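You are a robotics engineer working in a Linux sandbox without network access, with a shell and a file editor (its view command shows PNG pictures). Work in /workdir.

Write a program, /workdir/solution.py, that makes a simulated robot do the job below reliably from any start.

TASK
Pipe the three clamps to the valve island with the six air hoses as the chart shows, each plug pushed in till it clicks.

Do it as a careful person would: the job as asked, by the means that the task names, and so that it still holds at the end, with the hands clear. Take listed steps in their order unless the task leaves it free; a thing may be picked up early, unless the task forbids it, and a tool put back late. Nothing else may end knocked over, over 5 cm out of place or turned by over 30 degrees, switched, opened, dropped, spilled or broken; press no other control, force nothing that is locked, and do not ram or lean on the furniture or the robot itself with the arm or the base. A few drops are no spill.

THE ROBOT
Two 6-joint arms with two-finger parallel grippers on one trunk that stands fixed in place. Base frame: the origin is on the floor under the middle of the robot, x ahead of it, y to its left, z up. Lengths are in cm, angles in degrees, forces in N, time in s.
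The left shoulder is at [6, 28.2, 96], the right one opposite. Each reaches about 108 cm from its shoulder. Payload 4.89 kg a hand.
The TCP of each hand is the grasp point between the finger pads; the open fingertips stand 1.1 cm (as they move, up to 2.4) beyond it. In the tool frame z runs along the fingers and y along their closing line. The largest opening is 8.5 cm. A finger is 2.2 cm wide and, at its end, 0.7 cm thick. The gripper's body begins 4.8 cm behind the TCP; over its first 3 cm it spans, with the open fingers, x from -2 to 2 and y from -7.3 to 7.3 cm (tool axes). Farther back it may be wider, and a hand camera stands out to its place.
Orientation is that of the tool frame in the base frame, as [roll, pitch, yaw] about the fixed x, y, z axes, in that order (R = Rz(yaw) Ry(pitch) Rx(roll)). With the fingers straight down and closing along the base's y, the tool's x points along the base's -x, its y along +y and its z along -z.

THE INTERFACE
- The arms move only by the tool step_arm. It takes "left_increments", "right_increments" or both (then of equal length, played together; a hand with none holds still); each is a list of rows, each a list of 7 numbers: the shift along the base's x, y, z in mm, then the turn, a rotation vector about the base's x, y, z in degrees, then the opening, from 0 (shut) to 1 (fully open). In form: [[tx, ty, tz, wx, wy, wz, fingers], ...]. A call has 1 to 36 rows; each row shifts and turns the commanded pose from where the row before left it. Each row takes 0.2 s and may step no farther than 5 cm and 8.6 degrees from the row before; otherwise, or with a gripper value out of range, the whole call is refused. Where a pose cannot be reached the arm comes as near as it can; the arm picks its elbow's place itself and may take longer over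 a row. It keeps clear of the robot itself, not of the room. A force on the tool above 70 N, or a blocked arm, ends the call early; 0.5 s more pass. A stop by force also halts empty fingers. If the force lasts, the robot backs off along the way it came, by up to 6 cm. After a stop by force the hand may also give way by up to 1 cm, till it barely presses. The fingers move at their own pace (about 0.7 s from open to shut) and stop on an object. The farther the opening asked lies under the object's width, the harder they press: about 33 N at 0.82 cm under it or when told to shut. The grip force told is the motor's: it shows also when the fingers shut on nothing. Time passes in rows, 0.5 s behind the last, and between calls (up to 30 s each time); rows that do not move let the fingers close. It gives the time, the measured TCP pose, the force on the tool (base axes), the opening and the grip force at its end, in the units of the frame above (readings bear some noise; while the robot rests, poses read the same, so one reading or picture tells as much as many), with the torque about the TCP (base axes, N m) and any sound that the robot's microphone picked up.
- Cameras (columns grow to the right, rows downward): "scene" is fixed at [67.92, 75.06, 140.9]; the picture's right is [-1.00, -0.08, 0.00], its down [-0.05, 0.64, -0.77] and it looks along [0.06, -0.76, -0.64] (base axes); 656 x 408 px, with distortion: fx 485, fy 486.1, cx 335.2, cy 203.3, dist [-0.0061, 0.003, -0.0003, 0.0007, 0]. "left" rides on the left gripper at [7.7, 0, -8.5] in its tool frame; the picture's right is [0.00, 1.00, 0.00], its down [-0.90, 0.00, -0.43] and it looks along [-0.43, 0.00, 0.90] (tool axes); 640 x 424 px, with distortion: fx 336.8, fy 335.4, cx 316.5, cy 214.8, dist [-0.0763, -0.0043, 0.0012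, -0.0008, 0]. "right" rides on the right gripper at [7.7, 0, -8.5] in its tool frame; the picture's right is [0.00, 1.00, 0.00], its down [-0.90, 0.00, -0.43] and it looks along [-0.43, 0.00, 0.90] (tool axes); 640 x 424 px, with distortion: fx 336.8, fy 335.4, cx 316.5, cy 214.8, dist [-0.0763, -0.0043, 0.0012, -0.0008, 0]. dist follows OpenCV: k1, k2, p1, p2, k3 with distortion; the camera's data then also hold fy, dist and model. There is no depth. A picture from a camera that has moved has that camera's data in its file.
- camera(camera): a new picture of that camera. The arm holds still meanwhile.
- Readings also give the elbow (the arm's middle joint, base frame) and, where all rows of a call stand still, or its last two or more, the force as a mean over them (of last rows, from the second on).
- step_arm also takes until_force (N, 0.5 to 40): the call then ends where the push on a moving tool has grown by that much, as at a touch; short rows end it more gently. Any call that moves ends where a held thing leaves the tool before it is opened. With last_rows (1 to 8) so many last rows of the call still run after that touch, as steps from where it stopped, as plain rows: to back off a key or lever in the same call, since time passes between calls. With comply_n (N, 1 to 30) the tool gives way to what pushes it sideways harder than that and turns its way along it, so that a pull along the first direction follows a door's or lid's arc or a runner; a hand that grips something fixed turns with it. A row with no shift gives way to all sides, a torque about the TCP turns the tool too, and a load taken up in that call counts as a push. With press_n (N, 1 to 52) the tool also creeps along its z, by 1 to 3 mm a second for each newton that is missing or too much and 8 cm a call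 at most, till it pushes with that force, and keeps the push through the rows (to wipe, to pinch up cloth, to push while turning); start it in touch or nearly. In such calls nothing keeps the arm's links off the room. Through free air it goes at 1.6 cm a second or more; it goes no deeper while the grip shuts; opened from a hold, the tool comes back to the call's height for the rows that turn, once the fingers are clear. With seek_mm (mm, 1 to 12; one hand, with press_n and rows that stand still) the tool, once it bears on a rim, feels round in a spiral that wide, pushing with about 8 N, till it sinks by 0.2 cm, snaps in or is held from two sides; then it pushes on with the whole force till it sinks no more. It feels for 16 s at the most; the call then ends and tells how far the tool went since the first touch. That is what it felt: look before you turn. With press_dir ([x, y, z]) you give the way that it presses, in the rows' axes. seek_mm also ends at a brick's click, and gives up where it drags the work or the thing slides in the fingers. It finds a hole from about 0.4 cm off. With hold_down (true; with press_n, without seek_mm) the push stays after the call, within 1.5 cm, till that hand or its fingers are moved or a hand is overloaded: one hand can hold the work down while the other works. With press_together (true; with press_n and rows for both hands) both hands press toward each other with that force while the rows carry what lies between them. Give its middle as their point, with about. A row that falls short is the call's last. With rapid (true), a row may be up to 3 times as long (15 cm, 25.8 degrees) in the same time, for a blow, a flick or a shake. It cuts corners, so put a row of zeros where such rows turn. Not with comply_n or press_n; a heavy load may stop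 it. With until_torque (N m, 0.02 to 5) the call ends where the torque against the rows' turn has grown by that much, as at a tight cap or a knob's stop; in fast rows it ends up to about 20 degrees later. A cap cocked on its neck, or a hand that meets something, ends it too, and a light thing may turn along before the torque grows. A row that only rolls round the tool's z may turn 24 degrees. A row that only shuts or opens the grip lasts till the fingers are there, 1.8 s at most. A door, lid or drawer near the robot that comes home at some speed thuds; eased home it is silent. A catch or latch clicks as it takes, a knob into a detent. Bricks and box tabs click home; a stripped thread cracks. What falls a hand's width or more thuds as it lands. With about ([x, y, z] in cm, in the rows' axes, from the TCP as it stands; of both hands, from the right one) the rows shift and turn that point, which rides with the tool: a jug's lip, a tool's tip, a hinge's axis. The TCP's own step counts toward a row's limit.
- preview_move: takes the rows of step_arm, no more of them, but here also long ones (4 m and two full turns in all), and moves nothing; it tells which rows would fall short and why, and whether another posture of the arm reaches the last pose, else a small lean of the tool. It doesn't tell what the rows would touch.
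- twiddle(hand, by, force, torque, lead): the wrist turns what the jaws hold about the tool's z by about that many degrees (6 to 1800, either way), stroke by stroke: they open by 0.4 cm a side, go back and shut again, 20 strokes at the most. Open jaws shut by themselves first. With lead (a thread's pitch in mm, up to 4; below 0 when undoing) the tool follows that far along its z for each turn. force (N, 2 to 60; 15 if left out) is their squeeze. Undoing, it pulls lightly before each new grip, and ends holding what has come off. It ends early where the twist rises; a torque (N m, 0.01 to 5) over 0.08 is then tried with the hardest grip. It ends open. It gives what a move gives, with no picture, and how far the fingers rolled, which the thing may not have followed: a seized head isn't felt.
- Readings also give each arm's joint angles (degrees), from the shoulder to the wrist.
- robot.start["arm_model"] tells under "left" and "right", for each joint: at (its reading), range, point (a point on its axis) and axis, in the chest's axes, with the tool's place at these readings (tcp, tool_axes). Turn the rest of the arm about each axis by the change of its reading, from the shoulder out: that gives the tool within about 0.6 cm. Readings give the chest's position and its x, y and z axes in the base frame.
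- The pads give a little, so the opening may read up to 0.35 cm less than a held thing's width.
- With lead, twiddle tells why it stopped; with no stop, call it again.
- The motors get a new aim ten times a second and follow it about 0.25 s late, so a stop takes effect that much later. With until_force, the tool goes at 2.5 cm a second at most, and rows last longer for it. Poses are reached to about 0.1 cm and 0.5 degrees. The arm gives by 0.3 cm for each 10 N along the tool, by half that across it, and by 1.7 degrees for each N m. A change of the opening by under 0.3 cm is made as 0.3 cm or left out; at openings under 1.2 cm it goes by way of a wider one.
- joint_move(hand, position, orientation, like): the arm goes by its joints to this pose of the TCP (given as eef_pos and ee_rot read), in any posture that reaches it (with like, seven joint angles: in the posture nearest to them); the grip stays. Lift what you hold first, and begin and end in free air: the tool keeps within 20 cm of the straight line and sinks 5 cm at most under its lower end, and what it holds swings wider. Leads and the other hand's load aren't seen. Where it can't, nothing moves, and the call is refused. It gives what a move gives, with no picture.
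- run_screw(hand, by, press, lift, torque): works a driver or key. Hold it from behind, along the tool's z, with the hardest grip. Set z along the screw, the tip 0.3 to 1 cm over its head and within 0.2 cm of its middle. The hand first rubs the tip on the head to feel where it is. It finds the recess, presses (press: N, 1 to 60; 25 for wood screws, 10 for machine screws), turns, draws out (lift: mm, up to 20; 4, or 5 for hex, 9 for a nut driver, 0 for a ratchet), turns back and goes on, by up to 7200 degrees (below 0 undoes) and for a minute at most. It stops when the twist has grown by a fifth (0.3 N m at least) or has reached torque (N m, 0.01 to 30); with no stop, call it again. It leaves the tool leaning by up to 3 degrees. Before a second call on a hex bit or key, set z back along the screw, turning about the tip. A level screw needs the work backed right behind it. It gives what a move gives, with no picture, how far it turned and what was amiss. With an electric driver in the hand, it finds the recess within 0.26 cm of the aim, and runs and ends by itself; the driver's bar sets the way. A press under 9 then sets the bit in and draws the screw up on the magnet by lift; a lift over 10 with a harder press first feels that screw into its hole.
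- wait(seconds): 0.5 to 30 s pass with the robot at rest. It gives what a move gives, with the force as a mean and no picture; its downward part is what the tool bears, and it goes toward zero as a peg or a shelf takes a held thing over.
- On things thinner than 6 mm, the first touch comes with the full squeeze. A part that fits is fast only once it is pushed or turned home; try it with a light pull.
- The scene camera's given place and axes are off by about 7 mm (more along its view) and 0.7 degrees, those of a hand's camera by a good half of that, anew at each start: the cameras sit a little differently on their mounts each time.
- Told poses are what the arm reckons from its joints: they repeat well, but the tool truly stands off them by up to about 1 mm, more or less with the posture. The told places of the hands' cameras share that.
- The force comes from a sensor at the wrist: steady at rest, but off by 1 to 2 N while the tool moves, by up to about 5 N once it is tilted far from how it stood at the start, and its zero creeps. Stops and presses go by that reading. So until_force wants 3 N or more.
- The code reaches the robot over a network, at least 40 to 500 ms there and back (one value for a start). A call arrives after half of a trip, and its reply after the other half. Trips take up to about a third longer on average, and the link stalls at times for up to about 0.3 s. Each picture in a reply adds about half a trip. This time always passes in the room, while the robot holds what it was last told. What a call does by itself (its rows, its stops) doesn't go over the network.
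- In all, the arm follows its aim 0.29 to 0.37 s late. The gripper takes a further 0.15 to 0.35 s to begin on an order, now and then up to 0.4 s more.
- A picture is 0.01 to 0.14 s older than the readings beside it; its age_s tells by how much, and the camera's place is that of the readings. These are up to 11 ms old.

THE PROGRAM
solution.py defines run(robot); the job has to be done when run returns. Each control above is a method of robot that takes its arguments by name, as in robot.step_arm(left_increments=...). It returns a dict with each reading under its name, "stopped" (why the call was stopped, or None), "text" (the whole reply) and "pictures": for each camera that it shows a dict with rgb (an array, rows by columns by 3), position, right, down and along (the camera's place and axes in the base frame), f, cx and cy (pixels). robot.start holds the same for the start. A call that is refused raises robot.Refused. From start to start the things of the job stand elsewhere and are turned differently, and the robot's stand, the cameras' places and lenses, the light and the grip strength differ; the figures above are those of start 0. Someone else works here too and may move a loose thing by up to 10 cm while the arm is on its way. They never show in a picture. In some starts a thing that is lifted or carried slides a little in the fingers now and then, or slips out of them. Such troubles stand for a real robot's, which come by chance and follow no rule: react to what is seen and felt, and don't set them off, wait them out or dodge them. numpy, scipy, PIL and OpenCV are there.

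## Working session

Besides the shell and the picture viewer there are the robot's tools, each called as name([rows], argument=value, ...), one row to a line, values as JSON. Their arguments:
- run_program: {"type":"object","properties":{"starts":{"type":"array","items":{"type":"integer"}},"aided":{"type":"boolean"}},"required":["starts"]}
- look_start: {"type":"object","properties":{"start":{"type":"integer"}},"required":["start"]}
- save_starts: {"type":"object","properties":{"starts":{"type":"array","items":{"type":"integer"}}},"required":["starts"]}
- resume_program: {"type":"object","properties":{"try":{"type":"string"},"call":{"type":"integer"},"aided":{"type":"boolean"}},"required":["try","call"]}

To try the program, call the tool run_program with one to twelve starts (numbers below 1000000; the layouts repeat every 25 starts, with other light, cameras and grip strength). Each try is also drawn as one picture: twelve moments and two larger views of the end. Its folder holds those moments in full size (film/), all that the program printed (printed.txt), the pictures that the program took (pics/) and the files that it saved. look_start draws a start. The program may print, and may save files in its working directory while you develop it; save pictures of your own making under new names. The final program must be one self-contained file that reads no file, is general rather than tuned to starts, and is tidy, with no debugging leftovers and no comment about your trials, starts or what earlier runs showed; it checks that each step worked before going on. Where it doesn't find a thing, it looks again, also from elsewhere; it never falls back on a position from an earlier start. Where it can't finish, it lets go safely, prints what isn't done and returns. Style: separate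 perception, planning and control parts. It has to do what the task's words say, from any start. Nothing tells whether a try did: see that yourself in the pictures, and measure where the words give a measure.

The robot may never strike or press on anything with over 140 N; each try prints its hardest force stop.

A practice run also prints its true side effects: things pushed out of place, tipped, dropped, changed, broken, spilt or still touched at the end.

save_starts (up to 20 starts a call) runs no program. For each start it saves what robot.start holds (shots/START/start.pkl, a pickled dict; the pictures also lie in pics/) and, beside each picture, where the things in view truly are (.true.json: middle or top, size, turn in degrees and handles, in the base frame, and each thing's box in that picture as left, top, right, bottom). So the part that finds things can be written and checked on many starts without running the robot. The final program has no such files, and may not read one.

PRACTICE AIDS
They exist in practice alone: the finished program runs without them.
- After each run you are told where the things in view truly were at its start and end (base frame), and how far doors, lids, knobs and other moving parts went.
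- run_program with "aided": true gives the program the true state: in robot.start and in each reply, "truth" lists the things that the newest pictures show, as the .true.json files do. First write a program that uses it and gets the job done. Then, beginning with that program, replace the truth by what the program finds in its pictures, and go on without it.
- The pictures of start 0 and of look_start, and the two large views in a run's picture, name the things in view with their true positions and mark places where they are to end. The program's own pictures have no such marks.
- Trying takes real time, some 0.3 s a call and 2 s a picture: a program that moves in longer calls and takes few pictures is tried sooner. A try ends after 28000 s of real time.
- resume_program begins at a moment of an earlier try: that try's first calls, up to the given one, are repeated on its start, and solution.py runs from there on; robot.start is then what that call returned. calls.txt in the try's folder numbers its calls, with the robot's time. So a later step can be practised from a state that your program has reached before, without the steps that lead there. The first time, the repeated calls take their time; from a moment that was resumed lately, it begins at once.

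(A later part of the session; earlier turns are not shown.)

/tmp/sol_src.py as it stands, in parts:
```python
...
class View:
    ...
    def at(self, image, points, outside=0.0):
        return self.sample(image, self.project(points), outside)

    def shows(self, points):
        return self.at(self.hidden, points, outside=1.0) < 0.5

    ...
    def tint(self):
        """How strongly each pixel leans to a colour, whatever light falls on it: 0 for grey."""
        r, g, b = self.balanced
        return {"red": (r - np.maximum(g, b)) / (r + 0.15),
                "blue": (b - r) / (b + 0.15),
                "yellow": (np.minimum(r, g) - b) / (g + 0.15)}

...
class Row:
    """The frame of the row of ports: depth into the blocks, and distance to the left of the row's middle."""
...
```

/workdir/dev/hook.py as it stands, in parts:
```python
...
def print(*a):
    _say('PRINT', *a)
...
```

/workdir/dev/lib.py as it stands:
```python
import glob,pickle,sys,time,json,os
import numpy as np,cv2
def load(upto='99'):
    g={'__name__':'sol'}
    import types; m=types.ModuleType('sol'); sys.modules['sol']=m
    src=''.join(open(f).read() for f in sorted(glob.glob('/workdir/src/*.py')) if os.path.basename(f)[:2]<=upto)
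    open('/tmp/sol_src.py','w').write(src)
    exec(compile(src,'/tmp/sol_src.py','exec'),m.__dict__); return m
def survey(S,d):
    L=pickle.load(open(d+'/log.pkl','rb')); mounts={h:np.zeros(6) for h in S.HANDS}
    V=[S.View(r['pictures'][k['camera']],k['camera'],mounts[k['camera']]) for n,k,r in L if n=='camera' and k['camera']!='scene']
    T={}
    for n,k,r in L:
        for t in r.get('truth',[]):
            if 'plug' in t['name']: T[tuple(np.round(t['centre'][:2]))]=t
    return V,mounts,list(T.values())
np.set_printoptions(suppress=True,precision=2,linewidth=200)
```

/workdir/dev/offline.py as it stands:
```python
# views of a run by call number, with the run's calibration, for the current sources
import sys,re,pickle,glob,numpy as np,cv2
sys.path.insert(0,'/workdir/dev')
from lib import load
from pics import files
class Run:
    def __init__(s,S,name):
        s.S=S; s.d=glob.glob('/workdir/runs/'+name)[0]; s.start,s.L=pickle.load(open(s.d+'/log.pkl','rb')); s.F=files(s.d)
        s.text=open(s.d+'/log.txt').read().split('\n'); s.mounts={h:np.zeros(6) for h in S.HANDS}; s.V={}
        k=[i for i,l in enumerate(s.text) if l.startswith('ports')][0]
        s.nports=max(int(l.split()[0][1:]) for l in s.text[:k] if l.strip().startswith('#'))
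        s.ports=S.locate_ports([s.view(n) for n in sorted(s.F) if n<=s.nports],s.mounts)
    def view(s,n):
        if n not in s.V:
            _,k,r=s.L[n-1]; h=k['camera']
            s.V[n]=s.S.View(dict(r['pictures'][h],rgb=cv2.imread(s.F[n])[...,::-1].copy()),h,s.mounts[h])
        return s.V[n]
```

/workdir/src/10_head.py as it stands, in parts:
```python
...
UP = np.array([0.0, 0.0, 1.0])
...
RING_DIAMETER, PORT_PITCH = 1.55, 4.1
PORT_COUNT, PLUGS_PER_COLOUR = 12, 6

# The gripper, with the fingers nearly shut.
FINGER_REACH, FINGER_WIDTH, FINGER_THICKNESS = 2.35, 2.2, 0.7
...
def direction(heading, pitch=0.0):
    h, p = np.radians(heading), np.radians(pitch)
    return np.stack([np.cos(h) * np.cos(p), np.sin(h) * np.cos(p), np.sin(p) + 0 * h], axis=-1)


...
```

View /workdir/v/a.png

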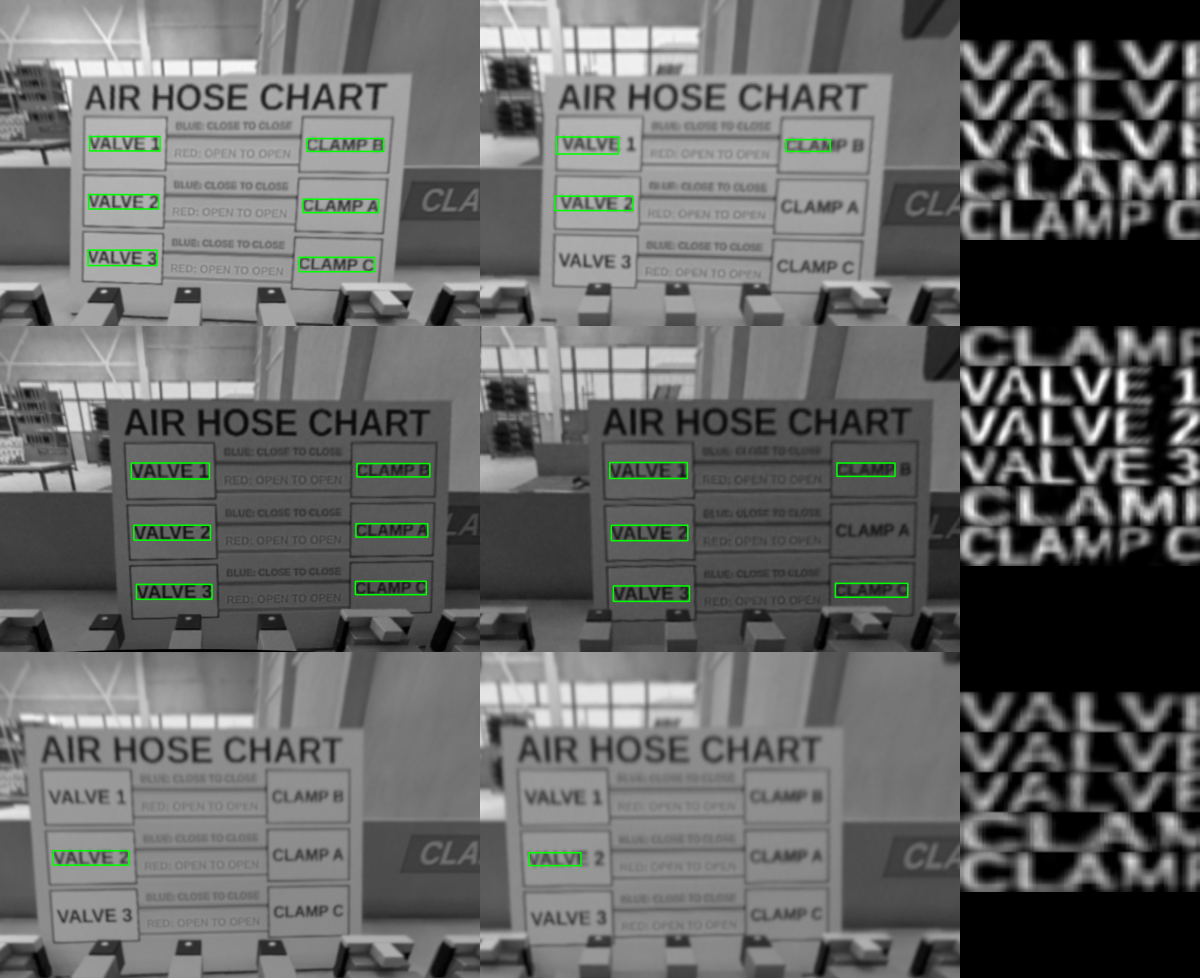

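```bash
cd /workdir && cat > src/35_chart.py <<'E'
# ---- chart and labels ----------------------------------------------------------------

PRINT_STEP = 0.07
CHART_LEAN = 35.0


@dataclass(eq=False)
class Label:
    """The name on a block: its ink, whether it is on yellow as a clamp's is, and the ports that it stands over."""
    ink: np.ndarray
    on_yellow: bool
    ports: tuple


def rectangle(middle, right, down, width, height):
    """The points of a rectangle in space, row by row."""
    columns, rows = np.meshgrid(np.arange(-width / 2, width / 2, PRINT_STEP), np.arange(-height / 2, height / 2, PRINT_STEP))
    return middle + columns[..., None] * right + rows[..., None] * down


def ink_at(view, points):
    """How much darker than its ground the picture is at a grid of points."""
    grey = view.at(view.rgb.max(axis=2).astype(np.float32), points)
    ground = cv2.morphologyEx(grey, cv2.MORPH_CLOSE, np.ones((15, 15), np.uint8))
    return cv2.GaussianBlur(1 - (grey + 1) / (ground + 1), (0, 0), 1.0)


def read_label(views, row, ports):
    """The label over a pair of ports, from the sharpest picture that shows it."""
    middle = (ports[0].position + ports[1].position) / 2 + LABEL_PLACE[0] * row.axis + LABEL_PLACE[1] * UP
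    points = rectangle(middle, -row.across, -row.axis, *LABEL_SIZE)
    views = [view for view in views if view.shows(points[::3, ::3]).all()]
    if not views:
        return None
    view = min(views, key=lambda view: ((view.position - middle) ** 2).sum() / (view.position - middle)[2])
    return Label(ink_at(view, points), view.at(view.tint["yellow"], points).mean() > 0.25, ports)


def find_names(chart, labels):
    """Where the chart prints names like those on these labels, from the top down, each as a map from label to chart."""
    pattern = np.mean([label.ink for label in labels], axis=0)
    scales = np.geomspace(1.1, 2.0, 17)
    scores = np.full((len(scales), *chart.shape), -1.0)
    for score, scale in zip(scores, scales):
        match = cv2.matchTemplate(chart, cv2.resize(pattern, None, fx=scale, fy=scale), cv2.TM_CCOEFF_NORMED)
        score[:match.shape[0], :match.shape[1]] = match
    maps = []
    for _ in labels:
        k, y, x = np.unravel_index(scores.argmax(), scores.shape)
        maps.append(np.array([[scales[k], 0, x], [0, scales[k], y]], np.float32))
        scores[:, max(y - 2 * len(pattern), 0):y + 2 * len(pattern)] = -1
    return sorted(maps, key=lambda warp: warp[1, 2])


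def last_letter_likeness(chart, warp, label):
    """Lays a label over a name in the chart, and tells how well their last letters agree."""
    criteria = (cv2.TERM_CRITERIA_COUNT | cv2.TERM_CRITERIA_EPS, 25, 1e-4)
    try:
        warp = cv2.findTransformECC(label.ink, chart, warp.copy(), cv2.MOTION_AFFINE, criteria, None, 3)[1]
    except cv2.error:
        return 0.0
    name = cv2.warpAffine(chart, warp, label.ink.shape[::-1], flags=cv2.INTER_LINEAR | cv2.WARP_INVERSE_MAP)
    last = np.s_[:, int(0.8 * name.shape[1]):]
    return np.corrcoef(name[last].ravel(), label.ink[last].ravel())[0, 1]


def read_column(chart, labels):
    """The labels in the order in which the chart lists them; None if that is not clear."""
    scores = np.array([[last_letter_likeness(chart, warp, label) for label in labels]
                       for warp in find_names(chart, labels)])
    orders = sorted(itertools.permutations(range(len(labels))), key=lambda order: -np.trace(scores[:, order]))
    best, second = (np.diag(scores[:, order]) for order in orders[:2])
    return [labels[k] for k in orders[0]] if best.min() > 0.6 and best.sum() - second.sum() > 0.1 else None


def read_piping(chart_view, label_views, row, ports):
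    """The port that each port must be joined to; None if the pictures do not tell."""
    labels = [read_label(label_views, row, pair) for pair in zip(ports[::2], ports[1::2])]
    if None in labels or 2 * sum(label.on_yellow for label in labels) != len(labels):
        return None
    down = -direction(row.heading, 90 - CHART_LEAN)
    chart = ink_at(chart_view, rectangle(row.origin + 15 * row.axis - 13 * down, -row.across, down, 66, 34))
    valves, clamps = (read_column(chart, [label for label in labels if label.on_yellow == yellow])
                      for yellow in (False, True))
    if valves is None or clamps is None:
        return None
    links = [(a, b) for valve, clamp in zip(valves, clamps)
             for a in valve.ports for b in clamp.ports if a.colour == b.colour]
    return dict(links + [link[::-1] for link in links])
E
python3 - <<'E'
p='/workdir/src/10_head.py'; s=open(p).read()
s=s.replace("PORT_COUNT, PLUGS_PER_COLOUR = 12, 6\n","PORT_COUNT, PLUGS_PER_COLOUR = 12, 6\nLABEL_PLACE, LABEL_SIZE = (1.65, 2.0), (6.5, 1.7)  # behind and above a pair of ports; width and height\n")
open(p,'w').write(s)
E
cat > dev/t5.py <<'E'
from offline import *
S=load(); out=[]
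for name in sys.argv[1:]:
    R=Run(S,name); row=S.Row(R.ports); cams=sorted(R.F); after=[n for n in cams if n>R.nports]
    LV=[R.view(n) for n in cams if n<=R.nports]+[R.view(n) for n in after[3:5]]
    st=list(zip(R.ports[::2],R.ports[1::2])); labs=[S.read_label(LV,row,s) for s in st]
    ims=[]
    for n in (after[0],after[2]):
        v=R.view(n); down=-S.direction(row.heading,90-S.CHART_LEAN)
        g=S.ink_at(v,S.rectangle(row.origin+15*row.axis-13*down,-row.across,down,66,34))
        im=cv2.cvtColor((g*500).clip(0,255).astype(np.uint8),cv2.COLOR_GRAY2BGR)
        for y in (False,True):
            ll=[l for l in labs if l.on_yellow==y]; W=S.find_names(g,ll)
            print(np.array([[S.last_letter_likeness(g,w,l) for l in ll] for w in W]).ravel(),end=' ')
            for w in W:
                h_,w_=ll[0].ink.shape; cv2.rectangle(im,tuple(map(int,w@(0,0,1))),tuple(map(int,w@(w_,h_,1))),(0,255,0),2)
        ims.append(cv2.resize(im,(582,300),interpolation=cv2.INTER_AREA))
        p=S.read_piping(v,LV,row,R.ports); print(p and [R.ports.index(p[q]) for q in R.ports])
    lab=cv2.resize((np.vstack([l.ink for l in labs])*400).clip(0,255).astype(np.uint8),(186,300))
    out.append(np.hstack(ims+[cv2.cvtColor(lab,cv2.COLOR_GRAY2BGR)]))
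cv2.imwrite('/workdir/v/a.png',np.vstack(out))
E
cd dev && python3 t5.py 009_start0 009_start3 009_start5
```

```text
[0.97 0.83 0.9  0.75 0.94 0.85 0.8  0.83 0.96] [0.78 0.95 0.8  0.96 0.82 0.57 0.58 0.77 0.95] [4, 5, 8, 9, 0, 1, 10, 11, 2, 3, 6, 7]
[0.98 0.86 0.92 0.83 0.97 0.87 0.84 0.85 0.98] [0.8  0.9  0.64 0.98 0.82 0.53 0.66 0.81 0.95] [4, 5, 8, 9, 0, 1, 10, 11, 2, 3, 6, 7]
[0.97 0.8  0.81 0.74 0.95 0.83 0.77 0.85 0.96] [0.83 0.96 0.83 0.96 0.82 0.59 0.58 0.77 0.94] [4, 5, 8, 9, 0, 1, 10, 11, 2, 3, 6, 7]
[0.98 0.86 0.87 0.79 0.97 0.87 0.82 0.87 0.99] [0.88 0.91 0.66 0.98 0.82 0.57 0.64 0.8  0.96] [4, 5, 8, 9, 0, 1, 10, 11, 2, 3, 6, 7]
[0.99 0.86 0.89 0.84 0.99 0.9  0.87 0.89 0.95] [0.86 0.9  0.7  0.99 0.81 0.6  0.67 0.83 0.97] [4, 5, 8, 9, 0, 1, 10, 11, 2, 3, 6, 7]
[0.99 0.91 0.94 0.9  0.99 0.94 0.92 0.92 0.98] [0.92 0.9  0.68 0.98 0.81 0.56 0.76 0.85 0.95] [4, 5, 8, 9, 0, 1, 10, 11, 2, 3, 6, 7]
```

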